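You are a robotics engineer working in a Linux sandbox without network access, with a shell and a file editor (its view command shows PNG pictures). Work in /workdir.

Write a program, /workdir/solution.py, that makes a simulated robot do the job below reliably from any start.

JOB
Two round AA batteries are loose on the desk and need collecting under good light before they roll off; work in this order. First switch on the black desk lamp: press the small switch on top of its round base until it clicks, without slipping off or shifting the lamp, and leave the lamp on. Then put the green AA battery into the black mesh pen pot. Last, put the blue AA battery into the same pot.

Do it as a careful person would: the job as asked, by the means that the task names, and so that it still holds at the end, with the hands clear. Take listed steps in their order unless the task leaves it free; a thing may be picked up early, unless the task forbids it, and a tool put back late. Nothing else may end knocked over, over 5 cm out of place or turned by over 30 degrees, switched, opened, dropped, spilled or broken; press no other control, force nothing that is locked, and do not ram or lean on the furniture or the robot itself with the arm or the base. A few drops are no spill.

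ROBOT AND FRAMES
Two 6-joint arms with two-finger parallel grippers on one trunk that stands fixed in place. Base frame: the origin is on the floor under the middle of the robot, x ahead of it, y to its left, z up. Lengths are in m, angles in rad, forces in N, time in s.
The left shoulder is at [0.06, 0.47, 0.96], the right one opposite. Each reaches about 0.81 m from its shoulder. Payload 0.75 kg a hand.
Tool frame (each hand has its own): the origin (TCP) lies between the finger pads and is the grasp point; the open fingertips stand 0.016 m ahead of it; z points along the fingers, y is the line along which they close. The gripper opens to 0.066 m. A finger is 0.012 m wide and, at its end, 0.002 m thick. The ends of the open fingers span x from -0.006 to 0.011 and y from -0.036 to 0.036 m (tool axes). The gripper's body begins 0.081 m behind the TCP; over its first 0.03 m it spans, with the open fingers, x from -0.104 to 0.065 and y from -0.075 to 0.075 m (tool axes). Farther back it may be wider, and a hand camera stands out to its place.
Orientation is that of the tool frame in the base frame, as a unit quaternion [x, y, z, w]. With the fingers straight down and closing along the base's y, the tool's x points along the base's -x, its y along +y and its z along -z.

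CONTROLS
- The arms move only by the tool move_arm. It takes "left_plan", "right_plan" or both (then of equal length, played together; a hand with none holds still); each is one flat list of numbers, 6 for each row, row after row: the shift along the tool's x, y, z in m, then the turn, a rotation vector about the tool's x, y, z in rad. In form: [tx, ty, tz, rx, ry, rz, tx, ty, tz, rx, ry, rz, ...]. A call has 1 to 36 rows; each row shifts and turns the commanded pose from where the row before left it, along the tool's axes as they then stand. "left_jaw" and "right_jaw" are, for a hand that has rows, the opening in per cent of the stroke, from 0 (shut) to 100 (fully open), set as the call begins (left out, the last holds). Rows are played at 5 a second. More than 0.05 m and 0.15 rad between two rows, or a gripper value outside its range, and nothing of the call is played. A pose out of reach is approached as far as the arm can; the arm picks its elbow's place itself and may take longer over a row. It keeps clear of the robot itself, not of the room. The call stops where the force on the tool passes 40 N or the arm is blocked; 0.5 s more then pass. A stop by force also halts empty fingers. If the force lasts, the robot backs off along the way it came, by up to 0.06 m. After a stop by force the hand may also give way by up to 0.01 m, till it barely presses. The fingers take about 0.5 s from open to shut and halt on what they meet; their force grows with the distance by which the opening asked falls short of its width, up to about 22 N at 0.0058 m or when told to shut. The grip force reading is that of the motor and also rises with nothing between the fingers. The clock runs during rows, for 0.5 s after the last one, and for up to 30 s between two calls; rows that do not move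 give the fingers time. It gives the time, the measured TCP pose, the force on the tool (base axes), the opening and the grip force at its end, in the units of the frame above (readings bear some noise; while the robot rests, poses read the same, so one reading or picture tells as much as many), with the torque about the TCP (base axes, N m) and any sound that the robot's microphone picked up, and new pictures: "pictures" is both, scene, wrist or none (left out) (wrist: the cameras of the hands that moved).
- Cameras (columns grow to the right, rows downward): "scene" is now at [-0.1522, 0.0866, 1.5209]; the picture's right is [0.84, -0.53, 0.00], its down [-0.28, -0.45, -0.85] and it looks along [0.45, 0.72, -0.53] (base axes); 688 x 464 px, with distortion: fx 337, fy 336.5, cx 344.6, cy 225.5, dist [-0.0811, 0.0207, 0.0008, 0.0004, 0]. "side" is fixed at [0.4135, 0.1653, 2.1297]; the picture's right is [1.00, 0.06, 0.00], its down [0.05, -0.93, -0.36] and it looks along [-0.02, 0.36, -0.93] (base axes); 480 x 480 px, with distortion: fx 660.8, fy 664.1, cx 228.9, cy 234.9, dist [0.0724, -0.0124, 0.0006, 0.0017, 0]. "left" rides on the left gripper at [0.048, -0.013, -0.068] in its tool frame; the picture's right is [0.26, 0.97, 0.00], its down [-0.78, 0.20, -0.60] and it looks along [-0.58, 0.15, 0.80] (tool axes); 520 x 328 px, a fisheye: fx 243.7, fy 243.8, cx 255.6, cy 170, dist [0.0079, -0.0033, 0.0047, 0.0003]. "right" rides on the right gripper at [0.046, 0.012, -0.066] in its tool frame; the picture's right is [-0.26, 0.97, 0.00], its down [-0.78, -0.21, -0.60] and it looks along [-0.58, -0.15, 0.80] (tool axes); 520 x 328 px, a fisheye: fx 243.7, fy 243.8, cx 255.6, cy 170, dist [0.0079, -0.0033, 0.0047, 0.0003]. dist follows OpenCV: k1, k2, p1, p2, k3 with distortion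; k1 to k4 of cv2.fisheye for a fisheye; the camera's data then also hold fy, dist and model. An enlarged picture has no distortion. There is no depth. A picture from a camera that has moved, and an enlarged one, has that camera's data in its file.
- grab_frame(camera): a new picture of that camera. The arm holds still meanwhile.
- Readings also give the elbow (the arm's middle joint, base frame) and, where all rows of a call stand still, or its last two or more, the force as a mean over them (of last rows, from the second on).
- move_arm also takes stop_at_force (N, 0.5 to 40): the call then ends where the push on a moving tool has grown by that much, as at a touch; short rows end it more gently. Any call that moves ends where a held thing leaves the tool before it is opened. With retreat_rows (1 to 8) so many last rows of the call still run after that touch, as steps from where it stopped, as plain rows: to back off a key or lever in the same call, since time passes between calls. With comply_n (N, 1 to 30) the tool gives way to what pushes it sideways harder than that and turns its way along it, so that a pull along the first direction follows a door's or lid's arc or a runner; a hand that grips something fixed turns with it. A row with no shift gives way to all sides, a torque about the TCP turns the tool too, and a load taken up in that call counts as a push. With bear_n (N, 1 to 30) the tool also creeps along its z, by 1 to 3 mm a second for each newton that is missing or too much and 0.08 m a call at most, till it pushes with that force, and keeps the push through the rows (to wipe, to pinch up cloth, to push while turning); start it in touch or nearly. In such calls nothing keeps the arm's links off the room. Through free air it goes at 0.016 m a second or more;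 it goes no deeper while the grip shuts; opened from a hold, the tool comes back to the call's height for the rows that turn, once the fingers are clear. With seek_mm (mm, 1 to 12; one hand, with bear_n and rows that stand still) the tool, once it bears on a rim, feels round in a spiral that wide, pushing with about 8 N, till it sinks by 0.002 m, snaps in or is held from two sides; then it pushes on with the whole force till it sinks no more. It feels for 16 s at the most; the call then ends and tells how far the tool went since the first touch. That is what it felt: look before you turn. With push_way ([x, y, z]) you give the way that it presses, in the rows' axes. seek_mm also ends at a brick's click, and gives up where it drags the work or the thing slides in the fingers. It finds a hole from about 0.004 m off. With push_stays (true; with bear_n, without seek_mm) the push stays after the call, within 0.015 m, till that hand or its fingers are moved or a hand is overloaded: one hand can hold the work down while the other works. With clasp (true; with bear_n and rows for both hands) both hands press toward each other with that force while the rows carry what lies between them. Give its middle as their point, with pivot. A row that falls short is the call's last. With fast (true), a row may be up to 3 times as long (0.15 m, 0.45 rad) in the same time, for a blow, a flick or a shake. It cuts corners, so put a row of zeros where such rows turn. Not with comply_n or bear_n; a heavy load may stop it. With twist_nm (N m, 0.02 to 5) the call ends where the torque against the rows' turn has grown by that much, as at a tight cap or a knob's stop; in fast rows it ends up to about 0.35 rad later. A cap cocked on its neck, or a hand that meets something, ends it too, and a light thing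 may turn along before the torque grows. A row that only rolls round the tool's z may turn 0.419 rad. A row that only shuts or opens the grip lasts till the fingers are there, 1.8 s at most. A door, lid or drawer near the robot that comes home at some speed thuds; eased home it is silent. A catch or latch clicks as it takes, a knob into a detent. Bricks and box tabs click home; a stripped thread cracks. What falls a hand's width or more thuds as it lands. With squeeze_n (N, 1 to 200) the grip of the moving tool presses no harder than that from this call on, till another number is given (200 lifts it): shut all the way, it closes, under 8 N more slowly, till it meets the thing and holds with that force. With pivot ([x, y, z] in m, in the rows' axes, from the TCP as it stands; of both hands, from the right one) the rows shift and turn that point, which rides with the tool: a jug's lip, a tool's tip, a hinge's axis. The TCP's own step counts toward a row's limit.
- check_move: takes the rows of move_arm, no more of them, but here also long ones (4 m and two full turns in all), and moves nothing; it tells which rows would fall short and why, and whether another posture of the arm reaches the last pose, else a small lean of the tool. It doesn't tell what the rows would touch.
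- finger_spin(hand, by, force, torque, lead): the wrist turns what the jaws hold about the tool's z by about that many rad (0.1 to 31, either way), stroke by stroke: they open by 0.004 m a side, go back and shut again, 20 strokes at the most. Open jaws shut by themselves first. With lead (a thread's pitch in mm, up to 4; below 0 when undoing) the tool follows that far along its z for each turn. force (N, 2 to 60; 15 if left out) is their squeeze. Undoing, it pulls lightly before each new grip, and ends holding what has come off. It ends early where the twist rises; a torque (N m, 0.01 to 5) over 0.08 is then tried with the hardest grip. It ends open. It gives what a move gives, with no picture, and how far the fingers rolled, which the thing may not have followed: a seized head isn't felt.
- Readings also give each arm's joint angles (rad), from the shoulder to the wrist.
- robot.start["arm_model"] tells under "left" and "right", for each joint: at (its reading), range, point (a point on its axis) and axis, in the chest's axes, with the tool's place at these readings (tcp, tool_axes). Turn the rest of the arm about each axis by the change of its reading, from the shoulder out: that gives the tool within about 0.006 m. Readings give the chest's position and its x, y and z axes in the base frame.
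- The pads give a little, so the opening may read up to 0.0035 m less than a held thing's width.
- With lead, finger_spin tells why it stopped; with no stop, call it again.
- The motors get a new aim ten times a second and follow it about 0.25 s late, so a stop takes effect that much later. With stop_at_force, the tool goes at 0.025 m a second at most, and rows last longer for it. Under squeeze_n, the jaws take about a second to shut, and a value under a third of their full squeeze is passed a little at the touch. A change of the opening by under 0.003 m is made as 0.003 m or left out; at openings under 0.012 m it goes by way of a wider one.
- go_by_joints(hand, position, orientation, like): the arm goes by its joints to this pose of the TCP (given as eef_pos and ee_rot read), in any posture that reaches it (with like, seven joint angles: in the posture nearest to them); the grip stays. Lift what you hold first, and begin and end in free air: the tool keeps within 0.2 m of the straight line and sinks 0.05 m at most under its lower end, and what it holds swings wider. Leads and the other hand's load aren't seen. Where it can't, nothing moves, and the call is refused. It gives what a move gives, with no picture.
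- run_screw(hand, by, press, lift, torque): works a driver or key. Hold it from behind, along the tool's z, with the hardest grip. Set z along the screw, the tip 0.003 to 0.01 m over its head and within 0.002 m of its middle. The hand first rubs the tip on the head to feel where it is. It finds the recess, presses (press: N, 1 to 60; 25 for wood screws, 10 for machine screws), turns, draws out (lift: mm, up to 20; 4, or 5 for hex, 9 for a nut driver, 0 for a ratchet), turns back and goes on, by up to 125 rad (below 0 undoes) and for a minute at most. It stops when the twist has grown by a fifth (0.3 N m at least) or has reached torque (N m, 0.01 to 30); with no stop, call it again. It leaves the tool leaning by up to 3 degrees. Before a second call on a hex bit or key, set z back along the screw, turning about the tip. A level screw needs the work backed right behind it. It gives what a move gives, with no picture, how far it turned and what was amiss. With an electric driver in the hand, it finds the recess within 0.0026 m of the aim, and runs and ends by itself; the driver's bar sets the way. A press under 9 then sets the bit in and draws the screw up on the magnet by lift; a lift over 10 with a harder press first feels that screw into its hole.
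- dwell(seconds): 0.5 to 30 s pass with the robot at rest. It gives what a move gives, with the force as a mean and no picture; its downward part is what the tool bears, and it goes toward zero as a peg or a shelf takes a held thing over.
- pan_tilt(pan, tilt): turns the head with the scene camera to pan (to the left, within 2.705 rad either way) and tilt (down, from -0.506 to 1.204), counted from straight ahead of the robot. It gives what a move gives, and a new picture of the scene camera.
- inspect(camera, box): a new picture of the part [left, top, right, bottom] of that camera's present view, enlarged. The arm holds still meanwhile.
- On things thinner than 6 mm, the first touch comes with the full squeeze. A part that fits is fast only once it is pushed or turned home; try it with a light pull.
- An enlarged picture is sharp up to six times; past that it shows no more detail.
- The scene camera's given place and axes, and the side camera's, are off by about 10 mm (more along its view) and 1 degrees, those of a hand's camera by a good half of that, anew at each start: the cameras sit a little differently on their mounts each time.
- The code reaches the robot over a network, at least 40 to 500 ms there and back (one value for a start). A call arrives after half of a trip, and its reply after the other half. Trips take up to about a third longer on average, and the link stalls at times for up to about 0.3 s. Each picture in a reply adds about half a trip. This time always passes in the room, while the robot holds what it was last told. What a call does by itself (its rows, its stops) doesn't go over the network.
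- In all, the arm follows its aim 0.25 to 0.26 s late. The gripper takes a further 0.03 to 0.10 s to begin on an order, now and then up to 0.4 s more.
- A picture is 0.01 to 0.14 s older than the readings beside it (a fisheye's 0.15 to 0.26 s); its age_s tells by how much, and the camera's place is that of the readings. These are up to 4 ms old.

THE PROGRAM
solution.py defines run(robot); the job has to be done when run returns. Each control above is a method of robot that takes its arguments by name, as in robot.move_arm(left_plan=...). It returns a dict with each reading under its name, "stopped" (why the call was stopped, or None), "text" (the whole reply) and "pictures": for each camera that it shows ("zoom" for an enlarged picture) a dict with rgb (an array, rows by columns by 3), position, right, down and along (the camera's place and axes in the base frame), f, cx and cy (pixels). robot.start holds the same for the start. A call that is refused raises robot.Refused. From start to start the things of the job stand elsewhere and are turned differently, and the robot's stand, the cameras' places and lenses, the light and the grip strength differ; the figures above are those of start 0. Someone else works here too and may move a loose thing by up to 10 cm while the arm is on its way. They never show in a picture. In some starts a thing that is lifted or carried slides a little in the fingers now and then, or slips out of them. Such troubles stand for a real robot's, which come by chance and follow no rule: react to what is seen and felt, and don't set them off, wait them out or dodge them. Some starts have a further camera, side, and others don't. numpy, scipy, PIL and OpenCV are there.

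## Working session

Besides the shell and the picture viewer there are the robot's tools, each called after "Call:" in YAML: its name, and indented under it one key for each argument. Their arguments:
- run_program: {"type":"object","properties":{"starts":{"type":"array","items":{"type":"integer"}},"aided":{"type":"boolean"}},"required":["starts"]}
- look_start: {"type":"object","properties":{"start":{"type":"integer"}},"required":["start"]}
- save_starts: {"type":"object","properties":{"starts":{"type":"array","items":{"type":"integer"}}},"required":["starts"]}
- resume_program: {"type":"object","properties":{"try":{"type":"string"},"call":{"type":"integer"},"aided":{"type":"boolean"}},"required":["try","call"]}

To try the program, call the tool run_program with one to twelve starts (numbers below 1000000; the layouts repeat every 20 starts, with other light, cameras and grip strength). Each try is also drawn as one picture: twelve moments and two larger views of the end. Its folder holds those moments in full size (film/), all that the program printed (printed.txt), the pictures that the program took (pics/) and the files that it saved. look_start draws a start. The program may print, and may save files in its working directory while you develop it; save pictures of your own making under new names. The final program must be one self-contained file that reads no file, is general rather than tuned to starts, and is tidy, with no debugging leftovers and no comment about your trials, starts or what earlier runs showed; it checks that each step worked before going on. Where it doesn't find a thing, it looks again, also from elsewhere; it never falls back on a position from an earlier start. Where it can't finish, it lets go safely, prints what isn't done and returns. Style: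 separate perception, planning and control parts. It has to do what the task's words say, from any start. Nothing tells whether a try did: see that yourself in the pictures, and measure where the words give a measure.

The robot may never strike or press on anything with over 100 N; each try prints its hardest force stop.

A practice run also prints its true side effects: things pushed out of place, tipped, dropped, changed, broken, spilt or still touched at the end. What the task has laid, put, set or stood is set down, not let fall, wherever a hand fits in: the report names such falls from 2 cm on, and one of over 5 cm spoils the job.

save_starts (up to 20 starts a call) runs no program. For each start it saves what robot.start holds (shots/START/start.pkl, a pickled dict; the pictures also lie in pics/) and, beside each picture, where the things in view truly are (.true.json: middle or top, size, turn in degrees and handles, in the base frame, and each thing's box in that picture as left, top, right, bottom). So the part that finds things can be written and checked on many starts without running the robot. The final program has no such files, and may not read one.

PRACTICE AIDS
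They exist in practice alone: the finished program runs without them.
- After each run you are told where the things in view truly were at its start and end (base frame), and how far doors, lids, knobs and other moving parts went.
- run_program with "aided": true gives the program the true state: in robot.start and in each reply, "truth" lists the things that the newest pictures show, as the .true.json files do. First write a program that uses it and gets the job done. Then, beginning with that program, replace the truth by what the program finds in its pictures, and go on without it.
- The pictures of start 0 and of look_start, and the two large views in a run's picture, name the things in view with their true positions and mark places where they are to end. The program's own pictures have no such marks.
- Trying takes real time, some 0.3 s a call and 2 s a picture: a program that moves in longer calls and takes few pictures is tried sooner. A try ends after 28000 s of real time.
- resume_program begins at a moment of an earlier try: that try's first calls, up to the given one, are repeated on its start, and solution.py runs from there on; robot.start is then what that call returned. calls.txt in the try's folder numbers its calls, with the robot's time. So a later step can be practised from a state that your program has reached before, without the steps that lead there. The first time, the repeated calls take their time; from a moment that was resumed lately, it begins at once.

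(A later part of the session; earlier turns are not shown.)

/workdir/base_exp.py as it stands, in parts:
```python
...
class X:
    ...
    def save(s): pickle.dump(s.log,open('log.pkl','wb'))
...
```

```bash
cd /workdir && cat src/50_job.py
```

```text
# ------------------------------------------------------------------ the job

LOOK_ROUND = ((0.0, 0.78), (0.7, 0.78), (-0.7, 0.78), (0.0, 1.1), (1.5, 0.78), (-1.5, 0.78))  # pan aside, tilt
MOVED = 0.012
ROUNDS = 14


class Lookout:
    """Finds the things with the head and keeps the scene up to date."""

    def __init__(self, robot, scene, shoulders):
        self.head, self.scene, self.shoulders = Head(robot), scene, shoulders
        self.middle = self.head.place + 0.6 * heading(robot.start["head pan, tilt"][0])

    def search(self, find):
        """What find first makes out as the head looks round, and the view that shows it."""
        for aside, tilt in LOOK_ROUND:
            view = self.head.look(self.middle, aside, tilt)
            found = find(view)
            if found is not None:
                break
        return found, view

    def find_foot(self, view):
        return find_foot(view, desk_places(view, self.shoulders))

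    def find_lamp(self, view):
        foot = self.find_foot(view)
        return None if foot is None else fit_lamp(view, self.head.zoom(view, foot + BASE_WALL * UP, 0.11), foot)

    def find_pot(self, view, radius=np.inf):
        places = desk_places(view, self.shoulders)
        if self.scene.pot is not None:
            places = places[level_distance(places, self.scene.pot) < radius]
        for guess, rough in peaks(places, place_scores(view, pot_outline, places, 1.0), 0.03, 3):
            if rough < 0.1:
                break
            close = self.head.zoom(view, guess + POT_HEIGHT / 2 * UP, 0.09)
            pot, score = fix_place(close, pot_outline, guess, 0.015, 0.003)
            if DEBUG: print('  pot', pot, round(rough, 2), round(score, 2))
            if score > 0.38:
                return pot
        return None

    def find_cell(self, view, colour, enlarge=True):
        spots = [points.mean(0) for _, points in colour_spots(view, colour, self.scene.pot + CELL_RADIUS * UP)]
        spots = [spot for spot in spots
                 if within_reach(spot, self.shoulders) and level_distance(spot, self.scene.pot) > POT_RADIUS]
        for spot in spots[:5]:
            cell = lying_cell(self.head.zoom(view, spot, 0.05) if enlarge else view, colour, spot, 0.03)
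            if cell is not None:
                return cell
        return None

    def locate_lamp(self):
        """Find the lamp and tell whether it is on."""
        if not self.head.calibrated:
            foot, _ = self.search(self.find_foot)
            if foot is None:
                raise Trouble("the lamp is nowhere to be seen")
            self.head.calibrate(foot)
            self.middle = foot
        lamp, view = self.search(self.find_lamp)
        if lamp is None:
            raise Trouble("the lamp is nowhere to be seen")
        self.scene.lamp = lamp
        return is_lit(view, lamp)

    def locate_pot(self):
        """Find the pot and tell the colours of the cells that show in it."""
        pot, view = self.search(self.find_pot)
        if pot is None:
            raise Trouble("the pen pot is nowhere to be seen")
        self.scene.pot = pot
        close = self.head.zoom(view, pot + 0.02 * UP, 0.06)
        return {colour for colour in COLOUR_CHANNELS if shows_in_pot(close, colour, pot, [0.012])}

    def locate_cells(self, colours):
        found = {colour: self.search(lambda view: self.find_cell(view, colour))[0] for colour in colours}
        self.scene.cells = {colour: cell for colour, cell in found.items() if cell is not None}

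    def notices_move(self):
        """Glance past the arm; take over the places of things that are seen to have been moved."""
        scene, view, noticed = self.scene, self.head.look(self.middle), False
        if DEBUG: print('  GLANCE', self.head.robot.count)
        pot = self.find_pot(view, 0.15)
        if pot is not None and level_distance(pot, scene.pot) > MOVED:
            scene.pot, noticed = pot, True
        for colour, known in scene.cells.items():
            cell = self.find_cell(view, colour)
            if cell is not None and MOVED < level_distance(cell.sleeve, known.sleeve) < 0.15:
                scene.cells[colour], noticed = cell, True
        if DEBUG: print('Trouble: noticed a move', scene.pot, scene.cells) if noticed else None
        return noticed


class Job:
    def __init__(self, robot):
        self.robot, self.scene = robot, Scene()
        self.arms = {side: Arm(robot, side) for side in ("left", "right")}
        self.shoulders = {side: arm.shoulder for side, arm in self.arms.items()}
        self.lookout = Lookout(robot, self.scene, self.shoulders)
        self.lit, self.potted, self.pot_shifted = False, set(), False

    def loose(self):
        return [colour for colour in COLOUR_CHANNELS if colour not in self.potted]

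    def undone(self):
        return (["switch on the desk lamp"] * (not self.lit)
                + [f"put the {colour} battery into the pen pot" for colour in self.loose()])

    def carrier(self):
        """The arm that has a cell between its fingers, if any."""
        for arm in self.arms.values():
            if not arm.holds_cell():
                arm.held = None
        return next((arm for arm in self.arms.values() if arm.held is not None), None)

    def fold_arms(self, but=None):
        for arm in self.arms.values():
            if arm is not but:
                arm.fold(self.scene)

    def take_stock(self):
        """With the arms out of the way, see where things are and what has been achieved."""
        carrying = self.carrier() is not None
        self.fold_arms()
        self.lit = self.lookout.locate_lamp()
        self.potted |= self.lookout.locate_pot()
        self.lookout.locate_cells(self.loose()[carrying:])
        if DEBUG: print('SURVEY', self.robot.count, self.scene.lamp, self.scene.pot, self.scene.cells, self.lit, self.potted)

    def approach(self, what, make_plan):
        """Bring a hand to its work, and plan anew if something has been moved meanwhile."""
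        for _ in range(4):
            plan = make_plan()
            if plan is None:
                raise Trouble(f"no hand can get at {what}")
            arm = self.arms[plan.side]
            if DEBUG: print('APPROACH', what, plan.side, joints_for(arm.shoulder, plan.tcp, plan.axes).round(2), plan.opening, round(plan.merit, 3))
            self.fold_arms(but=arm)
            arm.go_to(self.scene, plan)
            if arm.held is None:
                arm.calibrate()
                arm.grip(plan.opening)
            if not self.lookout.notices_move():
                return arm, plan
        raise Trouble("things keep moving")

    def press_switch(self):
        arm, plan = self.approach("the lamp's switch", lambda: plan_press(self.scene, self.shoulders))
        button = self.scene.lamp.button
        for doubt, step in ((0.04, plan.hover), (0.015, 0.013 * UP), (0.007, 0.011 * UP), (0.005, 0.010 * UP)):
            view, last_check = arm.look(), doubt < 0.01
            seen = find_button(view, button, doubt)
            if seen is not None:
                arm.correct(view, seen, button)
            elif not last_check:
                raise Trouble("the hand's camera does not find the lamp's switch")
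            if last_check and level_distance(arm.tcp, plan.tcp) < 0.002:
                break
            arm.settle(plan.tcp + step, plan.axes, within=0.004)
        force = min(6 + 2 * len(self.scene.tried), 14)
        if not arm.press(plan.tcp - 0.001 * UP, plan.axes, leading_point(plan.axes), force):
            raise Trouble("the lamp's switch did not click")

    def look_with_hands(self, colour):
        """Look from above where the head cannot see: into the pot and behind it, and behind the lamp."""
        for thing in (self.scene.pot, self.scene.lamp.foot):
            place = thing + 0.06 * heading(bearing(thing - self.lookout.head.place))
            plan = best_of(plan_lookout(self.scene, side, shoulder, place) for side, shoulder in self.shoulders.items())
            if plan is None:
                continue
            arm = self.arms[plan.side]
            self.fold_arms(but=arm)
            arm.go_to(self.scene, plan)
            arm.grip(FULL_OPENING)
            view = arm.look()
            cell = self.lookout.find_cell(view, colour, enlarge=False)
            if cell is not None:
                self.scene.cells[colour] = cell
                return
        raise Trouble(f"the {colour} battery is nowhere to be seen")

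    def make_room(self, colour):
        """Slide the pot a little away from a cell that lies too close to it for any grasp; only once."""
        step = None if self.pot_shifted else plan_pot_shift(self.scene, self.shoulders, colour)
        if step is None:
            raise Trouble(f"no hand can get at the {colour} battery")
        arm, plan = self.approach("the pen pot", lambda: plan_pinch(self.scene, self.shoulders))
        for doubt, share in ((0.03 + 0.01 * len(self.scene.tried), 1), (0.018, 0)):
            view = arm.look()
            arm.correct(view, self.check_mouth(view, doubt), self.scene.mouth)
            arm.settle(plan.tcp + share * plan.hover, plan.axes, within=0.004)
        self.pot_shifted = True
        arm.grip(0.0)
        arm.slide(plan.tcp + step, plan.axes, CREEP, free=False)
        arm.grip(plan.opening)
        self.scene.pot = self.scene.pot + step

    def pick_up(self, colour):
        arm, plan = self.approach(f"the {colour} battery", lambda: plan_pick(self.scene, self.shoulders, colour))
        cell, first_doubt = self.scene.cells[colour], 0.035 + 0.01 * len(self.scene.tried)
        for doubt, step in ((first_doubt, plan.hover), (0.02, 0.024 * UP), (0.012, 0.014 * UP)):
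            view = arm.look()
            seen = lying_cell(view, colour, cell.sleeve, doubt, doubt / 2)
            if seen is None or abs(seen.axis @ cell.axis) < 0.9:
                raise Trouble(f"the {colour} battery no longer lies as it did")
            axis = seen.axis @ arm.axes
            arm.correct(view, seen.sleeve, cell.sleeve)
            seen = Cell.with_sleeve(cell.sleeve, unit(arm.axes @ axis * [1, 1, 0]))
            if DEBUG: print('    turn', np.degrees(wrap(bearing(seen.axis) - bearing(cell.axis))).round())
            plan.follow(cell, seen)
            cell = seen
            arm.settle(plan.tcp + step, plan.axes, within=0.003)
        arm.touch_down(plan.tcp, plan.axes, 0.003)
        arm.held = cell.gripped(plan.tcp, plan.axes)
        arm.grip(0.0)
        if not arm.holds_cell():
            arm.grip(plan.opening)
            raise Trouble(f"the fingers missed the {colour} battery")
        del self.scene.cells[colour]
        arm.withdraw()
        self.check_load(arm, arm.look(), colour)
        return arm

    def check_load(self, arm, view, colour):
        """Make sure that the cell is still there, and see how it sits in the fingers now."""
        if not arm.holds_cell():
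            raise Trouble(f"the {colour} battery slipped out of the fingers")
        seen = held_cell(view, colour, arm.held.in_base(arm.tcp, arm.axes), arm.axes[:, 1])
        if seen is not None:
            arm.held = seen.gripped(arm.tcp, arm.axes)
        if DEBUG: print('    load', arm.opening, arm.held)

    def check_mouth(self, view, doubt):
        """Where the hand sees the pot's mouth. Less proof is asked from afar, and once the head has looked anew."""
        seen = find_mouth(view, self.scene.mouth, doubt, max(0.43 - 3 * doubt - 0.03 * len(self.scene.tried), 0.25))
        if seen is None:
            raise Trouble("the pen pot no longer stands where it did")
        return seen

    def put_in_pot(self, arm, colour):
        def release_plan(keep_axes=None):
            return plan_release(self.scene, arm.side, arm.shoulder, arm.held, keep_axes)

        _, plan = self.approach("the pen pot", release_plan)
        first_doubt = 0.03 + 0.01 * len(self.scene.tried)
        for doubt, share in ((first_doubt, 1.0), (0.018, 0.45), (0.012, 0.0)):
            view = arm.look()
            seen = self.check_mouth(view, doubt)
            if share > 0:
                self.check_load(arm, view, colour)
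                plan = release_plan(plan.axes)
                if plan is None:
                    raise Trouble(f"the {colour} battery has slid in the fingers")
                arm.approach = plan
            arm.correct(view, seen, self.scene.mouth)
            arm.settle(plan.tcp + share * plan.hover, plan.axes, within=0.004)
        self.check_mouth(arm.look(), 0.012)
        if DEBUG: print('    gap', {k: np.round(v, 3) for k, v in clearances(self.scene, arm.shoulder, arm.joints, 0.02, arm.held).items() if k == 'pot'}, 'lean', np.degrees(np.arccos(-arm.axes[2, 2])).round(), 'low', (arm.held.in_base(arm.tcp, arm.axes).points(2)[:, 2] - 0.770).round(3))
        arm.release()
        if shows_in_pot(arm.look(), colour, self.scene.pot, [0.012, 0.03]):
            self.potted.add(colour)

    def set_down(self, arm):
        """Lay the held cell on the free desk, where it can be taken anew."""
        plan = plan_set_down(self.scene, arm.side, arm.shoulder, arm.held)
        if plan is None:
            raise Trouble("there is no free place for the battery")
        arm.go_to(self.scene, plan)
        arm.settle(plan.tcp + plan.hover, plan.axes, within=0.004)
        arm.touch_down(plan.tcp, plan.axes, 0.011)
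        arm.release()

    def collect(self, colour):
        """Put a cell into the pot or, where that cannot be done at one go, take the first step toward it."""
        arm = self.carrier()
        if arm is None:
            if colour not in self.scene.cells:
                self.look_with_hands(colour)
            if plan_pick(self.scene, self.shoulders, colour) is None:
                self.make_room(colour)
                return
            arm = self.pick_up(colour)
        if plan_release(self.scene, arm.side, arm.shoulder, arm.held) is None:
            self.set_down(arm)
        else:
            self.put_in_pot(arm, colour)

    def do_next_step(self):
        if self.lit:
            self.collect(self.loose()[0])
        else:
            self.press_switch()
        self.scene.tried.clear()

    def do(self):
        """Look, do the first step that is still open, and look again, until all is done."""
        for rounds_left in reversed(range(ROUNDS)):
            try:
                self.take_stock()
                if not self.undone() or not rounds_left:
                    return
                self.do_next_step()
            except (Trouble, self.robot.Refused) as trouble:
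                print("Trouble:", trouble)
                self.scene.tried += [arm.approach.axes for arm in self.arms.values() if arm.approach is not None]

    def finish(self):
        """Let go of anything still held, clear the hands and tell how the job stands."""
        try:
            if self.carrier() is not None:
                self.set_down(self.carrier())
            self.fold_arms()
        except (Trouble, self.robot.Refused) as trouble:
            print("Trouble:", trouble)
        print("Not done: " + "; ".join(self.undone()) if self.undone() else "Done.")


def run(robot):
    job = Job(robot)
    job.do()
    job.finish()
```

```bash
cd /workdir && ls runs | tail -20; ls runs/040_start120/pics runs/039_start120/pics runs/038_start120/pics; cat mkprobe.py; cat solution.py; cat lib.py; cat t26.py; cat t60.py
```

```text
032_start111
032_start112
032_start113
032_start114
032_start115
032_start116
032_start117
032_start118
032_start119
032_start120
033_start120
034_start120
035_start120
036_start120
037_start120
037_start69
038_start120
038_start40
039_start120
040_start120
runs/038_start120/pics:
000_left.json
000_left.png
000_right.json
000_right.png
000_scene.json
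000_scene.png
000_side.json
000_side.png
009_scene.json
009_scene.png
010_scene.json
010_scene.png
011_scene.json
011_scene.png
012_scene.json
012_scene.png
013_scene.json
013_scene.png
014_scene.json
014_scene.png
015_scene.json
015_scene.png
016_zoom.json
016_zoom.png
017_scene.json
017_scene.png
018_zoom.json
018_zoom.png
019_zoom.json
019_zoom.png
020_scene.json
020_scene.png
021_zoom.json
021_zoom.png
022_scene.json
022_scene.png
023_zoom.json
023_zoom.png
028_left.json
028_left.png
031_left.json
031_left.png
033_scene.json
033_scene.png
034_zoom.json
034_zoom.png
035_zoom.json
035_zoom.png
036_zoom.json
036_zoom.png
038_left.json
038_left.png
041_left.json
041_left.png
043_left.json
043_left.png

runs/039_start120/pics:
050_left.json
050_left.png
052_left.json
052_left.png
053_left.json
053_left.png
054_left.json
054_left.png
055_left.json
055_left.png
057_left.json
057_left.png
058_left.json
058_left.png

runs/040_start120/pics:
050_zoom.json
050_zoom.png
051_zoom.json
051_zoom.png
052_zoom.json
052_zoom.png
import sys,glob,re
from t71 import track
run,call,side,body=sys.argv[1],int(sys.argv[2]),sys.argv[3],open(sys.argv[4]).read()
aim=track(run,side)[call][0]
s=''.join(open(f).read() for f in sorted(glob.glob('src/*.py'))[:-1] if 'debug' not in f)
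s=re.sub(r'(?m)^ *if DEBUG: .*\n','',s)
s+=f'''
SIDE={side!r}; SHO=np.array([0.06,{0.47 if side=='left' else -0.47},0.96]); AIM=np.array({aim.tolist()})
def go(robot,d,n=3,rest=3,**kw):
    global AIM
    steps=[AIM+np.array(d)*1e-3*k/n for k in range(n+1)]; AIM=steps[-1]
    _,_,tcp,axes=arm_frames(SHO,np.array(steps+[AIM]*rest))
    rows=np.hstack([np.einsum("nij,ni->nj",axes[:-1],np.diff(tcp,axis=0)),Rotation.from_matrix(np.swapaxes(axes[:-1],1,2)@axes[1:]).as_rotvec()])
    r=robot.move_arm(**{{SIDE+'_plan':rows.ravel().tolist()}},pictures='wrist',**kw)
    q=joints_for(SHO,np.array(r[SIDE+'_eef_pos']),Rotation.from_quat(r[SIDE+'_ee_rot']).as_matrix())
    print(d,'pos',r[SIDE+'_eef_pos'],'lag',((AIM-q)*1000).round(),'F',r[SIDE+'_force'],r.get('heard'),r['stopped'],[(t['centre'],t.get('now'),t.get('tilt'),t.get('foot_top_z')) for t in r.get('truth',[]) if 'lamp' in t['name']])
    return r
'''+body
open('solution.py','w').write(s)
def run(robot):
    robot.inspect(camera='side',box=[130,300,250,420])
    robot.inspect(camera='scene',box=[300,150,390,211])
    robot.inspect(camera='left',box=[320,0,520,126])
import glob,pickle,json,time
for f in sorted(glob.glob('/workdir/src/*.py')): exec(compile(open(f).read(),f,'exec'))
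np.set_printoptions(precision=4,suppress=True,linewidth=200)
SH={'left':np.array([0.06,0.47,0.96]),'right':np.array([0.06,-0.47,0.96])}
def truth_scene(things):
    sc=Scene(); n=0
    for t in things:
        c=np.array(t['centre'],float)
        if t['name']=='desk lamp':
            yaw=np.radians(t['yaw']); sc.lamp=Lamp(np.r_[(c+about(2,yaw)@[0,0.102,0])[:2],DESK_Z],yaw)
        if t['name']=='pen pot': sc.pot=c-[0,0,0.049]
        if t['name']=='rechargeable cell': sc.cells[('green','blue')[n]]=Cell(c,heading(np.radians(t['yaw']))); n+=1
    return sc
def start_scene(s):
    return truth_scene(json.load(open(f'/workdir/shots/{s}/pics/000_side.true.json'))['things'])
def load_log(run):
    f=open(glob.glob(f'/workdir/runs/{run}*/log.pkl')[0],'rb'); L=[]
    try:
        while True: L.append(pickle.load(f))
    except EOFError: return L
from lib import *
import sys
L=load_log(sys.argv[1]); a,b=int(sys.argv[2]),int(sys.argv[3]); side=sys.argv[4]
for i in range(a,b+1):
    n,k,r=L[i]
    if n!='move_arm': continue
    rows=np.array(k[side+'_plan']).reshape(-1,6)
    print(i,r['clock'],'rows',len(rows),'sum',(rows.sum(0)*1000).round(1))
    print('   pos',r[side+'_eef_pos'],'F',r[side+'_force'],'T',r[side+'_ft_torque'],'J',r[side+'_joint angles'],r.get('heard'),r['stopped'])
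    print('   ',[(t['name'],np.round(t['centre'],4),t.get('now')) for t in r.get('truth',[]) if 'lamp' in t['name']])
print(L[b][2]['text'][:900])
from lib import *
for k in range(20):
    sc=start_scene(k); o=[]
    for col in ('green','blue'):
        p=plan_pick(sc,SH,col); c=sc.cells[col]; h=c.gripped(p.tcp,p.axes)
        o.append(f"{p.side[0]} {p.opening} side {np.degrees(np.arcsin(p.axes[2,1])):.0f} pitch {np.degrees(np.arcsin(p.axes[2,0])):.0f} off {h.middle[0]*1000:.0f} m {p.merit:.3f}")
        sc=sc.without(col)
    print(k,' | '.join(o))
```

```bash
cd /workdir && python3 -c "
from PIL import Image
ims=[Image.open(f'runs/040_start120/pics/{n}_zoom.png') for n in ('050','051','052')]
print([i.size for i in ims])
W=sum(i.size[0] for i in ims);H=max(i.size[1] for i in ims)
o=Image.new('RGB',(W,H));x=0
for i in ims:o.paste(i,(x,0));x+=i.size[0]
o.save('t.png')
"; cat runs/040_start120/calls.txt | tail -20; cat src/05_things.py
```

```text
[(480, 480), (688, 459), (520, 520)]
22 41.7 s move_arm
23 43.7 s move_arm
24 45.2 s move_arm
25 45.3 s grab_frame
26 47.2 s move_arm
27 47.4 s grab_frame
28 50.1 s move_arm
29 51.3 s pan_tilt
30 51.7 s inspect
31 52.0 s inspect
32 52.2 s inspect
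33 52.5 s grab_frame
34 56.8 s move_arm
35 57.0 s grab_frame
36 58.8 s move_arm
37 59.0 s grab_frame
38 62.6 s move_arm
39 62.7 s inspect
40 62.9 s inspect
41 63.1 s inspect
# ------------------------------------------------------------------ the things

@dataclass
class Lamp:
    foot: np.ndarray
    yaw: float

    def place(self, offsets):
        return self.foot + np.asarray(offsets) @ about(2, self.yaw).T

    @property
    def button(self):
        return self.place(BUTTON)


@dataclass
class Cell:
    """A cell; its axis points toward the metal cap."""
    middle: np.ndarray
    axis: np.ndarray

    @property
    def sleeve(self):
        """The middle of the coloured part."""
        return self.middle - CELL_CAP / 2 * self.axis

    @staticmethod
    def with_sleeve(sleeve, axis):
        return Cell(sleeve + CELL_CAP / 2 * axis, axis)

    def points(self, count=7):
        reach = CELL_LENGTH / 2 - CELL_RADIUS / 2
        return self.middle + np.linspace(-reach, reach, count)[:, None] * self.axis

    def gripped(self, tcp, axes):
        """The cell as it sits in the fingers once they have shut on it at this pose."""
        axis = self.axis @ axes
        squared = axis * ([0, 1, 0] if abs(axis[1]) > 0.7 else [1, 0, 1])
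        return Load((self.middle - tcp) @ axes * [1, 0, 1], unit(squared))


class Load(Cell):
    """A cell between the fingers, in the tool frame."""

    @property
    def endwise(self):
        return self.axis[1] != 0

    @property
    def width(self):
        return CELL_LENGTH if self.endwise else 2 * CELL_RADIUS

    def in_base(self, tcp, axes):
        return Cell(tcp + axes @ self.middle, axes @ self.axis)


@dataclass
class Scene:
    """What is known of the desk: the lamp, the middle of the pot's foot, the loose cells,
    and the hand orientations with which the present step has failed."""
    lamp: Lamp = None
    pot: np.ndarray = None
    cells: dict = field(default_factory=dict)
    tried: list = field(default_factory=list)

    @property
    def mouth(self):
        return self.pot + POT_HEIGHT * UP

    def without(self, colour):
        return replace(self, cells={name: cell for name, cell in self.cells.items() if name != colour})
```

View /workdir/t.png

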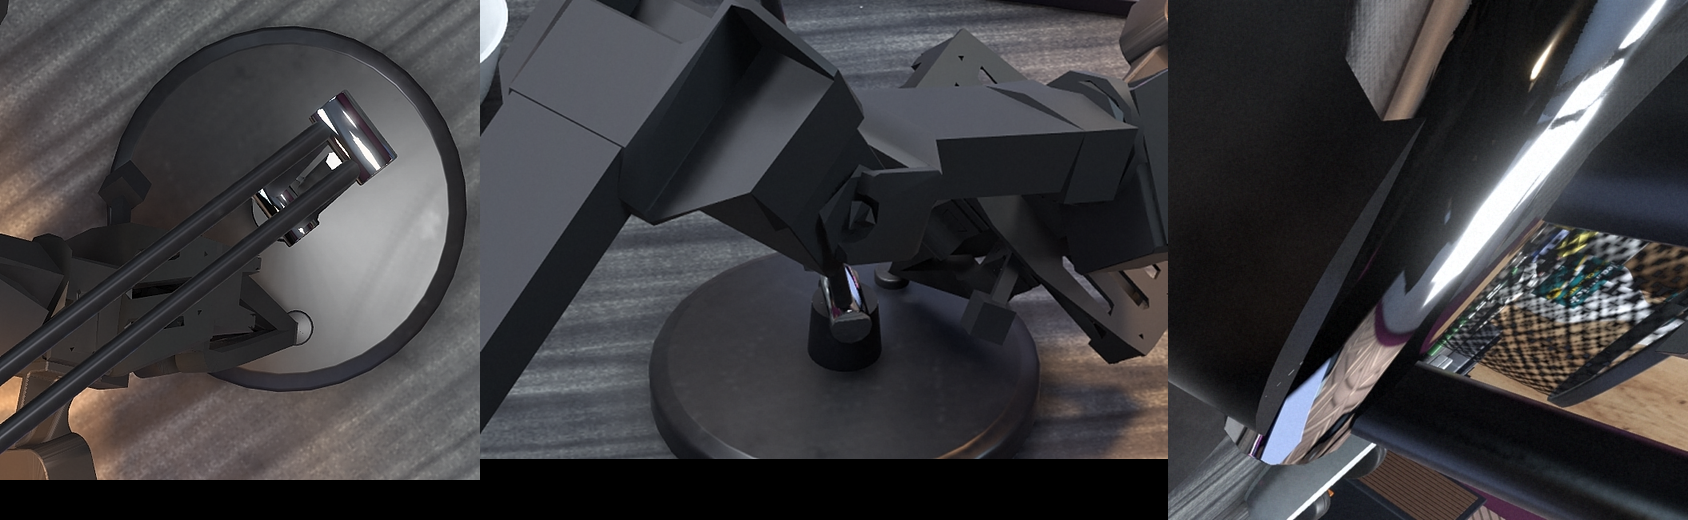

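```bash
cd /workdir && for r in 033_start120 034_start120 035_start120 036_start120 037_start120 038_start120 039_start120; do echo == $r; cut -c1-330 runs/$r/printed.txt | head -24; done; cat t71.py
```

```text
== 033_start120
[0.6264, 0.5877, 0.7884] [33.5, -1.0, -10.0] click
{'name': 'desk lamp switch', 'centre': [0.629, 0.594, 0.782], 'handles': [[0.629, 0.594, 0.785]], 'moves': 'slides', 'axis': [0.0, 0.0, -1.0], 'now': -0.0, 'shut_open': [0.0, 0.002]}
{'name': 'desk lamp', 'centre': [0.649, 0.511, 0.988], 'size': [0.17, 0.374, 0.456], 'yaw': 47.0, 'tilt': 0, 'foot_top_z': [0.76, 1.216]}
{'name': 'desk lamp switch', 'centre': [0.629, 0.594, 0.782], 'handles': [[0.629, 0.594, 0.785]], 'moves': 'slides', 'axis': [0.0, 0.0, -1.0], 'now': -0.0, 'shut_open': [0.0, 0.002]}
{'name': 'desk lamp', 'centre': [0.649, 0.511, 0.988], 'size': [0.17, 0.374, 0.456], 'yaw': 47.0, 'tilt': 0, 'foot_top_z': [0.76, 1.216]}
== 034_start120
[0, -12, 0, 0, 0, 0] pos [0.6254, 0.5878, 0.7884] lag [  4. -67.   4.  17.   6.   1.] F [18.9, -0.1, -11.1] None None [([0.628, 0.594, 0.782], -0.0, None, None), ([0.649, 0.511, 0.988], None, 0, [0.76, 1.216])]
[0, -12, 0, 0, 0, 0] pos [0.6239, 0.588, 0.7884] lag [  3. -77.   2.  21.   3.  -1.] F [37.1, -2.2, -14.5] None None [([0.626, 0.595, 0.782], -0.0, None, None), ([0.649, 0.512, 0.988], None, 0, [0.76, 1.216])]
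[0, -12, 0, 0, 0, 0] pos [0.6239, 0.588, 0.788] lag [  3. -89.   1.  21.   4.  -2.] F [5.5, 0.0, 1.4] None stopped in row 5 (left hand): the force on the tool passed its limit at 40 N (the readings are from after the stop); the commanded pose is now the measured one [([0.626, 0.595, 0.782], -0.0, None, None), ([0.649, 0.512, 0.9
[0, -12, 0, 0, 0, 0] pos [0.6239, 0.588, 0.7881] lag [   2. -102.    3.   25.    3.   -6.] F [-5.6, 1.3, 0.4] None None [([0.626, 0.595, 0.782], -0.0, None, None), ([0.649, 0.512, 0.988], None, 0, [0.76, 1.216])]
[0, -12, 0, 0, 0, 0] pos [0.6239, 0.588, 0.7882] lag [   2. -112.    1.   26.    5.   -3.] F [-5.7, 0.4, 0.0] None None [([0.626, 0.595, 0.782], -0.0, None, None), ([0.649, 0.512, 0.988], None, 0, [0.76, 1.216])]
[0, -12, 0, 0, 0, 0] pos [0.6239, 0.588, 0.7884] lag [   2. -124.    2.   26.    4.   -2.] F [20.5, 0.2, -5.7] None None [([0.626, 0.595, 0.782], -0.0, None, None), ([0.649, 0.512, 0.988], None, 0, [0.76, 1.216])]
[0, -12, 0, 0, 0, 0] pos [0.6236, 0.588, 0.7886] lag [   0. -134.   -1.   31.    6.   -3.] F [16.1, 0.8, -9.3] None None [([0.626, 0.595, 0.782], -0.0, None, None), ([0.649, 0.512, 0.988], None, 0, [0.76, 1.216])]
== 035_start120
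[0, 0, -10, 0, 0, 0] pos [0.6261, 0.5877, 0.7885] lag [  4. -59.   1.  19.   3.  -5.] F [21.8, -1.0, -10.4] None None [([0.629, 0.594, 0.782], -0.0, None, None), ([0.649, 0.511, 0.988], None, 0, [0.76, 1.216])]
[0, 0, -10, 0, 0, 0] pos [0.6297, 0.5891, 0.7968] lag [  3. -51.   2.  12.  -3.  -4.] F [-3.2, -0.1, -8.2] None None [([0.63, 0.594, 0.782], -0.0, None, None), ([0.65, 0.511, 0.988], None, 0, [0.76, 1.216])]
[0, 0, -10, 0, 0, 0] pos [0.6316, 0.5893, 0.8004] lag [  2. -48.  -1.  14.  -5.  -7.] F [8.5, -1.8, -7.6] None None [([0.63, 0.594, 0.782], -0.0, None, None), ([0.65, 0.511, 0.988], None, 0, [0.76, 1.216])]
[0, 0, 0, -30, 0, 0] pos [0.632, 0.5857, 0.7999] lag [  3. -45.   4.   9.  -3.  -4.] F [-5.4, 0.1, -6.7] None None [([0.63, 0.594, 0.782], -0.0, None, None), ([0.65, 0.511, 0.988], None, 0, [0.76, 1.216])]
[0, 0, 0, -30, 0, 0] pos [0.6309, 0.5817, 0.7971] lag [  2. -44.   7.  14.  -2. -11.] F [-5.3, -0.4, -5.5] None None [([0.63, 0.594, 0.782], -0.0, None, None), ([0.65, 0.511, 0.988], None, 0, [0.76, 1.216])]
[0, -10, 0, 0, 0, 0] pos [0.6322, 0.5819, 0.8011] lag [  2. -48.   7.  13.  -2.  -9.] F [21.4, 0.2, -8.0] None None [([0.63, 0.594, 0.782], -0.0, None, None), ([0.65, 0.511, 0.988], None, 0, [0.76, 1.216])]
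[0, -10, 0, 0, 0, 0] pos [0.6333, 0.5818, 0.8065] lag [  3. -48.   6.  12.  -3.  -7.] F [17.1, -0.1, -8.9] None None [([0.63, 0.594, 0.782], -0.0, None, None), ([0.65, 0.511, 0.988], None, 0, [0.76, 1.216])]
[0, -10, 0, 0, 0, 0] pos [0.6341, 0.582, 0.8099] lag [  2. -53.   8.  12.  -5.  -9.] F [-1.0, 1.1, -9.3] None None [([0.63, 0.594, 0.782], -0.0, None, None), ([0.65, 0.511, 0.988], None, 0, [0.76, 1.216])]
== 036_start120
[0, 0, 0, 0, 0, 0] pos [0.6258, 0.5877, 0.7883] lag [  4. -59.  12.  20.   1.  -6.] F [28.1, -1.1, -9.7] None None [([0.628, 0.594, 0.782], -0.0, None, None), ([0.649, 0.511, 0.988], None, 0, [0.76, 1.216])]
[0, -8, 0, 0, 0, 0] pos [0.625, 0.5878, 0.7885] lag [  3. -64.   6.  21.   3.  -3.] F [27.5, -1.0, -11.2] None None [([0.628, 0.594, 0.782], -0.0, None, None), ([0.649, 0.511, 0.988], None, 0, [0.76, 1.216])]
[0, 0, 0, 0, 0, 0] pos [0.6258, 0.5918, 0.7976] lag [ -2. -48.   5.  16.  -3.  -8.] F [9.5, 0.1, -9.0] click None [([0.628, 0.594, 0.782], -0.0, None, None), ([0.65, 0.511, 0.988], None, 0, [0.76, 1.216])]
0.004 0.0
[0, -8, 0, 0, 0, 0] pos [0.6283, 0.592, 0.8032] lag [ -2. -48.   7.  11.  -1.  -8.] F [4.9, 0.4, -7.3] None None [([0.628, 0.594, 0.782], -0.0, None, None), ([0.65, 0.511, 0.988], None, 0, [0.76, 1.216])]
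[0, -8, 0, 0, 0, 0] pos [0.6298, 0.5918, 0.8067] lag [ -1. -55.  15.  10.  -7.  -9.] F [-3.1, 0.7, -7.8] None None [([0.628, 0.594, 0.782], -0.0, None, None), ([0.65, 0.511, 0.988], None, 0, [0.76, 1.216])]
78, 0.611]
left_elbow: [0.3419, 0.4612, 1.0768]
right_eef_pos: [0.2149, -0.4684, 1.2475]
right_ee_rot: [0.001, 0.985, 0.001, 0.173]
right_force: [0.4, -0.3, 0.9]
right_mean force: [0.83, -0.08, 0.76]
right_ft_torque: [0.03, -0.04, 0.05]
right_grip_width: 0.0659
right_grasp_force: 0.1
right_joint angles: [0.014, -0.654, 0.0, 1.491, -0.003, 1.958, 0.014]
right_elbow: [-0.075, -0.472, 1.234]
left joints allow a turn about the tool's z of: [3.665, -2.443]
chest position: [0.0001, -0.0, 0.96]
chest axes: [[1.0, 0.0, 0.0], [0.0, 1.0, 0.0], [0.0, 0.0, 1.0]]
head pan, tilt: [0.644, 0.778]
heard: click
== 037_start120
Traceback (most recent call last):
  File "solution.py", line 1606, in run
    click = arm.press(tcp + jitter - 0.001 * UP, plan.axes, leading_point(plan.axes), force)
  File "solution.py", line 1206, in press
    self.play(down + [down[-1] + share * push for share in (0.3, 0.6, 0.85, 1, 1, 0.3)]
    ~~~~~~~~~^^^^^^^^^^^^^^^^^^^^^^^^^^^^^^^^^^^^^^^^^^^^^^^^^^^^^^^^^^^^^^^^^^^^^^^^^^
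  File "solution.py", line 1108, in play
    raise Trouble(f"the {self.side} arm was stopped: {reply['stopped'] or 'out of reach'}")
<run_path>.Trouble: the left arm was stopped: stopped in row 12 (left hand): the force on the tool passed its limit at 40 N (the readings are from after the stop); the commanded pose is now the measured one

During handling of the above exception, another exception occurred:

Traceback (most recent call last):
  File "solution.py", line 1655, in run
    _run(Logged(robot))
    ~~~~^^^^^^^^^^^^^^^
  File "solution.py", line 1617, in run
    arm.slide(arm.tcp + 0.008 * UP, arm.axes, 0.6 * GENTLE)
== 038_start120
Done cccSTOP [] []
== 039_start120
[0, 0, 0, 12, 0, 0] pos [0.6259, 0.5878, 0.7884] lag [  4. -55.   1.  24.  11.  -2.] F [32.3, -2.3, -10.2] None None []
[0, 0, 0, 12, 0, 0] pos [0.6247, 0.588, 0.7888] lag [  5. -55.   1.  35.   4.   2.] F [16.4, -3.2, -7.0] None None []
[0, 0, 0, 12, 0, 0] pos [0.6245, 0.5878, 0.7904] lag [  7. -53.   1.  42.  -2.  -1.] F [-11.5, -2.0, -10.2] None None []
[0, 0, 0, 12, 0, 0] pos [0.6282, 0.5941, 0.7985] lag [  3. -48.   1.  14.  -1.  -7.] F [9.4, -0.9, -8.7] None None []
[0, 0, 0, 12, 0, 0] pos [0.6295, 0.5957, 0.8009] lag [  3. -48.   5.  14.  -3.  -7.] F [3.0, -0.4, -7.4] None None []
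[0, 0, 0, 12, 0, 0] pos [0.6299, 0.5963, 0.8027] lag [  3. -46.   5.  24.  -4.  -7.] F [4.9, -0.5, -7.9] None None []
[0, 0, 0, 12, 0, 0] pos [0.6322, 0.5981, 0.8061] lag [  3. -44.   3.  12.   1.  -3.] F [27.7, -1.1, -9.0] None None []
from lib import *
import sys
def track(run,side):
    L=load_log(run); r=L[0][2]
    p=np.array(r[side+'_eef_pos']); R=Rotation.from_quat(r[side+'_ee_rot']).as_matrix()
    out={}
    for i,(n,k,r) in enumerate(L):
        if n=='move_arm' and side+'_plan' in k:
            for row in np.array(k[side+'_plan']).reshape(-1,6):
                p=p+R@row[:3]; R=R@turn(row[3:])
            q=joints_for(SH[side],np.array(r[side+'_eef_pos']),Rotation.from_quat(r[side+'_ee_rot']).as_matrix())
            out[i]=(joints_for(SH[side],p,R),q,r)
            if r['stopped']: p=np.array(r[side+'_eef_pos']); R=Rotation.from_quat(r[side+'_ee_rot']).as_matrix()
    return out
if __name__=='__main__':
    run,a,b,side=sys.argv[1],int(sys.argv[2]),int(sys.argv[3]),sys.argv[4]
    for i,(aim,q,r) in track(run,side).items():
        if a<=i<=b:
            F,T=np.array(r[side+'_force']),np.array(r[side+'_ft_torque'])
            _,_,_,ax=arm_frames(SH[side],q+1e-5*np.vstack([np.zeros(6),np.eye(6)]))
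            W=Rotation.from_matrix(ax[1:]@ax[0].T).as_rotvec()/1e-5
            tau=point_slopes(SH[side],q,[0,0,0])@F+W@T
            print(i,'q',q.round(3),'lag',((aim-q)*1000).round(),'tau',tau.round(1),F)
```

```bash
cd /workdir && python3 t71.py 032_start120 28 50 left; python3 t26.py 032_start120 36 42 left | cut -c1-260
```

```text
28 q [-0.194  0.885  1.061  0.857  1.331 -0.643] lag [  2.  -2.   2.  11.  -3. -10.] tau [ 1.6 -0.4  2.2 -0.4  2.5  0. ] [-12.    1.9   3.2]
34 q [-0.049  1.     0.986  0.869  1.221 -0.573] lag [ 6. -4.  3. 10. -9. -5.] tau [ 3.1  0.5  5.1 -0.9  5.3 -0.1] [-25.6  -0.2   6.1]
36 q [-0.04   0.985  1.066  0.867  1.174 -0.622] lag [  7. -45.   1.   7.   1.  -1.] tau [-4.3  0.6 -5.4  0.5 -5.5 -0. ] [29.  -2.  -9.1]
38 q [-0.038  0.999  1.063  0.86   1.169 -0.62 ] lag [  4. -59.  10.  15.   4.  -1.] tau [-4.3  0.2 -6.4  1.  -6.3 -0.1] [ 33.1  -1.  -10.4]
39 q [-0.035  0.989  1.076  0.834  1.196 -0.579] lag [  0. -93.  -1.  16.  11.   4.] tau [-4.3  4.7 -4.3 -0.1 -7.2 -0.1] [ 31.6  -0.5 -19.1]
40 q [-0.075  0.986  1.06   0.815  1.264 -0.566] lag [ -96. -170.  -55.  -33.  130.   18.] tau [-1.8 -1.6 -3.8  0.7 -2.7  0. ] [15.5 -0.8 -1.3]
41 q [-1.191  0.024  1.165  0.862  1.992  0.006] lag [ 33. -21. -13. -33.  -8.  17.] tau [-2.8  1.4 -3.4  0.6 -3.4 -0. ] [  5.7 -18.2  12.6]
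42 q [ 0.019 -0.683  1.519 -0.045  1.948  0.014] lag [-2. 19. -5. -5. -0. -1.] tau [-0.3 -0.2 -3.6 -0.5 -1.6 -0.1] [ 5.3 -2.8 14. ]
36 58.8 rows 5 sum [  4.9   9.2  -4.1  20.2  -7.2 -37.3]
   pos [0.6276, 0.5877, 0.7963] F [29.0, -2.0, -9.1] T [0.01, 0.23, 0.27] J [0.04, 0.984, 0.0, 1.066, -0.867, 1.175, 0.621] None None
    []
38 62.6 rows 14 sum [ 2.  -0.9  0.1 -0.8  1.6  6.9]
   pos [0.6262, 0.5878, 0.7884] F [33.1, -1.0, -10.4] T [0.21, 0.07, 0.19] J [0.038, 1.0, 0.0, 1.061, -0.859, 1.171, 0.618] click None
    []
39 65.0 rows 9 sum [ -2.7  14.5 -16.8   5.8  11.9   7.7]
   pos [0.6171, 0.5885, 0.7884] F [31.6, -0.5, -19.1] T [-0.07, -0.43, -0.29] J [0.035, 0.991, 0.0, 1.072, -0.834, 1.199, 0.578] None None
    []
40 66.8 rows 13 sum [ -2.8 -14.8 -98.1  20.4   1.2   0.7]
   pos [0.6124, 0.5673, 0.795] F [15.5, -0.8, -1.3] T [-0.04, 0.23, 0.19] J [0.075, 0.986, 0.0, 1.059, -0.815, 1.265, 0.564] None stopped in row 6 (left hand): the force on the tool passed its limit at 40 N (the readings are from after the stop); the commanded
    []
41 75.3 rows 36 sum [ 119.7   24.6 -674.1  153.  -729.8  650. ]
   pos [0.3047, 0.2302, 1.2298] F [5.7, -18.2, 12.6] T [0.23, 0.06, 0.25] J [1.19, 0.024, 0.0, 1.162, -0.862, 1.995, -0.007] None None
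    []
42 79.6 rows 18 sum [ 193.4  156.6    7.8  609.    -7.4 -830.6]
   pos [0.2093, 0.4646, 1.2445] F [5.3, -2.8, 14.0] T [0.07, 0.38, 0.1] J [-0.021, -0.681, 0.0, 1.517, 0.047, 1.95, -0.016] None None
    []
clock: 79.6
left_eef_pos: [0.2093, 0.4646, 1.2445]
left_ee_rot: [0.009, 0.984, -0.016, 0.178]
left_force: [5.3, -2.8, 14.0]
left_mean force: [5.15, -2.99, 13.82]
left_ft_torque: [0.07, 0.38, 0.1]
left_grip_width: 0.0
left_grasp_force: 18.1
left_joint angles: [-0.021, -0.681, 0.0, 1.517, 0.047, 1.95, -0.016]
left_elbow: [-0.0829, 0.4671, 1.2298]
right_eef_pos: [0.2151, -0.4682, 1.2478]
right_ee_rot: [0.001, 0.985, 0.001, 0.174]
right_force: [-0.7, -0.4, -0.4]
right_mean force: [-0.12, -1.1, 0.35]
right_ft_torque: [0.05, 0.09, 0.06]
right_grip_width: 0.0659
right_grasp_force: 0.0
right_joint angles: [0.016, -0.654, 0.0, 1.491, -0.003, 1.958, 0.014]
right_elbow: [-0.0751, -0.472, 1.234]
left joints allow a turn about the tool's z of: [2.967, -2.967]
chest position: [0.0001, -0.0, 0.96]
chest axes: [[1.0, 0.0, 0.0], [0.0, 1.0, 0.0], [0.0, 0.0, 1.0]]
head pan, tilt: [0.644, 0.778]
stops so fa
```

```bash
cd /workdir && grep -v "^ *slide\|offsets" runs/037_start120/debug.txt | cut -c1-420 | tail -75; grep -c . runs/037_start69/debug.txt; grep Done runs/037_start69/debug.txt | cut -c1-200
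```

```text
  pot [0.4748 0.7673 0.76  ] 0.51 0.58
    in pot green 0
    in pot blue 0
    green [ 0.1 -2.3 -0. ] misfit 0.3
    shine [101. 265.]
    blue [-0.2 -3.3 -0. ] misfit 0.2
    shine [ 97. 309.]
SURVEY 21 Lamp(foot=array([0.5768, 0.5799, 0.76  ]), yaw=np.float64(0.8028514559173916)) [0.4748 0.7673 0.76  ] {'green': Cell(middle=array([0.2646, 0.8207, 0.7671]), axis=array([ 0.9251, -0.3797, -0.    ])), 'blue': Cell(middle=array([0.4104, 0.5532, 0.7671]), axis=array([ 0.214 , -0.9768, -0.    ]))} False set()
APPROACH the lamp's switch left [-0.06  1.    1.05  0.92  1.17 -0.65] 0.0 0.03
      travel 23 [ 0.3 -1.3 -0.5] bias [ 1.  3. -4.  4.  4.  1.]
      grip 0.0659 [-16.9, 2.1, 4.0]
      grip 0.0 [-13.1, 1.8, 4.0]
    mount [ 0.0435 -0.0032 -0.0499] 0.72
      grip 0.0 [-11.2, 1.8, 3.1]
  GLANCE 29
  pot [0.4748 0.7673 0.76  ] 0.4 0.41
    green [ 0.3 -1.9 -0. ] misfit 0.3
    shine [100. 266.]
    blue [-0.1 -3.3 -0. ] misfit 0.2
    shine [ 94. 309.]
      grip 0.0 [-9.5, 1.6, 2.3]
    button [ -7.2   0.6 -17.6] 0.92
    button [-0.8  3.   3.6] 0.93
    button [-1.1 -1.1  1.8] 0.7
      press 6 [-3.7 -0.4  0.3] [10.2, 0.9, -11.6] click
      press 6 [-1.9 -0.6 -0. ] [25.3, 2.8, -16.2] click
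      press 6 [ 0.4 -1.5 10.8] [-2.7, 0.4, -9.0] click
      press 6 [ 0.1  1.3 12. ] [21.7, -0.3, -10.3] click
      press 6 [ 1.5 -0.2 13. ] [27.4, -1.4, -9.4] click
      press 6 [-0.1  1.6 15.2] [20.0, 0.6, -9.4] click
    button [-2.6 -0.3 -0.1] 0.91
    button [-1.6 -0.5  0.6] 0.78
      press 6 [-2.4  0.1  9.7] [14.7, -0.3, -9.9] click
      press 6 [-3.  -0.6  0.3] [31.8, 0.2, -17.9] click
      press 6 [-2.7 -0.5  0.3] [21.6, 1.7, -16.1] click
      press 6 [ 0.2 -0.6 12.6] [-3.1, 1.1, -8.8] click
      press 6 [-0.9  0.8 10.6] [26.7, -0.8, -10.4] click
      press 6 [-5.9  0.8  1.2] [-8.4, 1.7, -12.9] click
    button [-9.5  0.  -0.2] 0.93
    button [-2.2 -1.5  1.7] 0.8
      press 6 [-1.  -0.   9.9] [26.7, -0.9, -9.5] click
      press 6 [-0.5 -1.1 12.5] [20.8, -1.7, -9.7] click
      press 6 [-0.6  0.6 12.9] [14.9, -0.5, -10.0] click
      press 6 [-1.4 -0.5  8.5] [26.2, 1.2, -10.0] click
      press 6 [-2.2  2.8  8. ] [8.3, 0.4, -9.1] click
      press 6 [ 0.2 -0.1 13.7] [21.9, 0.8, -10.1] click
    button [ 0.6 -0.8  1.3] 0.92
    button [-1.7 -0.6  0.3] 0.81
      press 6 [-1.9 -2.1 -0.1] [34.0, -0.5, -19.5] click
      press 6 [ 0.8  1.5 12.7] [25.7, -1.6, -10.1] click
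      press 6 [-2.4  0.7  9.2] [16.5, -0.3, -10.1] click
      press 6 [ 1.9 -1.8 12.5] [27.0, -1.1, -9.4] click
      press 6 [-1.1 -0.2 -0.2] [33.6, -0.9, -18.3] click
      press 6 [-2.2 -1.7  0.1] [34.3, -1.3, -19.0] click
    button [-1.1 -0.8  0.2] 0.92
    button [-1.9 -0.9  0.2] 0.81
      press 6 [-0.2  0.2 10. ] [9.9, 0.4, -8.4] click
      press 6 [-3.7  1.9  7.8] [12.2, 1.1, -8.6] click
      press 6 [ 0.4 -1.3 14.4] [24.9, 0.2, -10.2] click
      press 6 [-0.4 -0.7  9.9] [26.3, -1.2, -10.2] click
      press 6 [-1.7  2.4  8.8] [17.5, -0.1, -9.7] click
      press 6 [ 0.1 -1.2 11.9] [26.6, -0.5, -11.1] click
    button [ 1.  -0.3  1.1] 0.92
    button [-1.3 -0.5 -0.7] 0.84
      press 6 [-2.6  0.2  6.8] [-0.4, 0.9, -8.5] click
      press 6 [-2.9  0.3  9.6] [23.8, -0.7, -10.4] click
      press 6 [-0.2 -1.1 12.4] [12.6, -0.9, -8.7] click
      press 6 [ 0.4  1.3 12.2] [24.9, 0.3, -10.2] click
      press 6 [0.  1.6 8.9] [26.6, 0.7, -9.5] click
      press 6 [ 1.2 -0.8 13.4] [23.5, -0.6, -9.3] click
Done 0.0 6 SScccccSSccSccccccScccSScccccccccccc lamp moved [3, 10, 0, 3, 0] [([0.0, 1.8], np.float64(-0.7), [10.2, 0.9, -11.6]), ([-1.4, 1.8], np.float64(-1.0), [25.3, 2.8, -16.2]), ([-0.8, -0.2], np.float64(-0.7), [31.8, 0.2, -17.9]), ([-1.5, -0.4], np.float64(-0.7), [21.6, 1.7, -16.1]), ([-0.1, 1.9], np.float64(0.2), [-8.4, 1.7, -12.9]), ([-1.8, 0.1], np.float64(-1.1), [34.0, -0.5, -19.5]), ([1.4, 0.0], np.float64(
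      grip 0.0061 [-9.0, 0.9, 3.8]
    button [1.5 0.3 0.4] 0.93
    button [-2.   0.1 -0.3] 0.74
      press 6 [-3.6  0.   1.6] [23.2, 0.3, -17.5] click
626
Done 0.0 6 cccccccccccccccccccccccccccccccccccc lamp moved [0, 1, 0, 0, 0] []
Done 0.005 6 cccccccccccccccccccccccccccccccccccc lamp moved [0, 1, 5, 1, 0, 0] []
Done 0.0 10 cccccccccccccccccccccccccccccccccccc lamp moved [0, 1, 0, 0, 0, 0] []
Done 0.005 10 cccccccccccccccccccccccccccccccccccc lamp moved [0, 0, 0, 0, 0, 0] []
```

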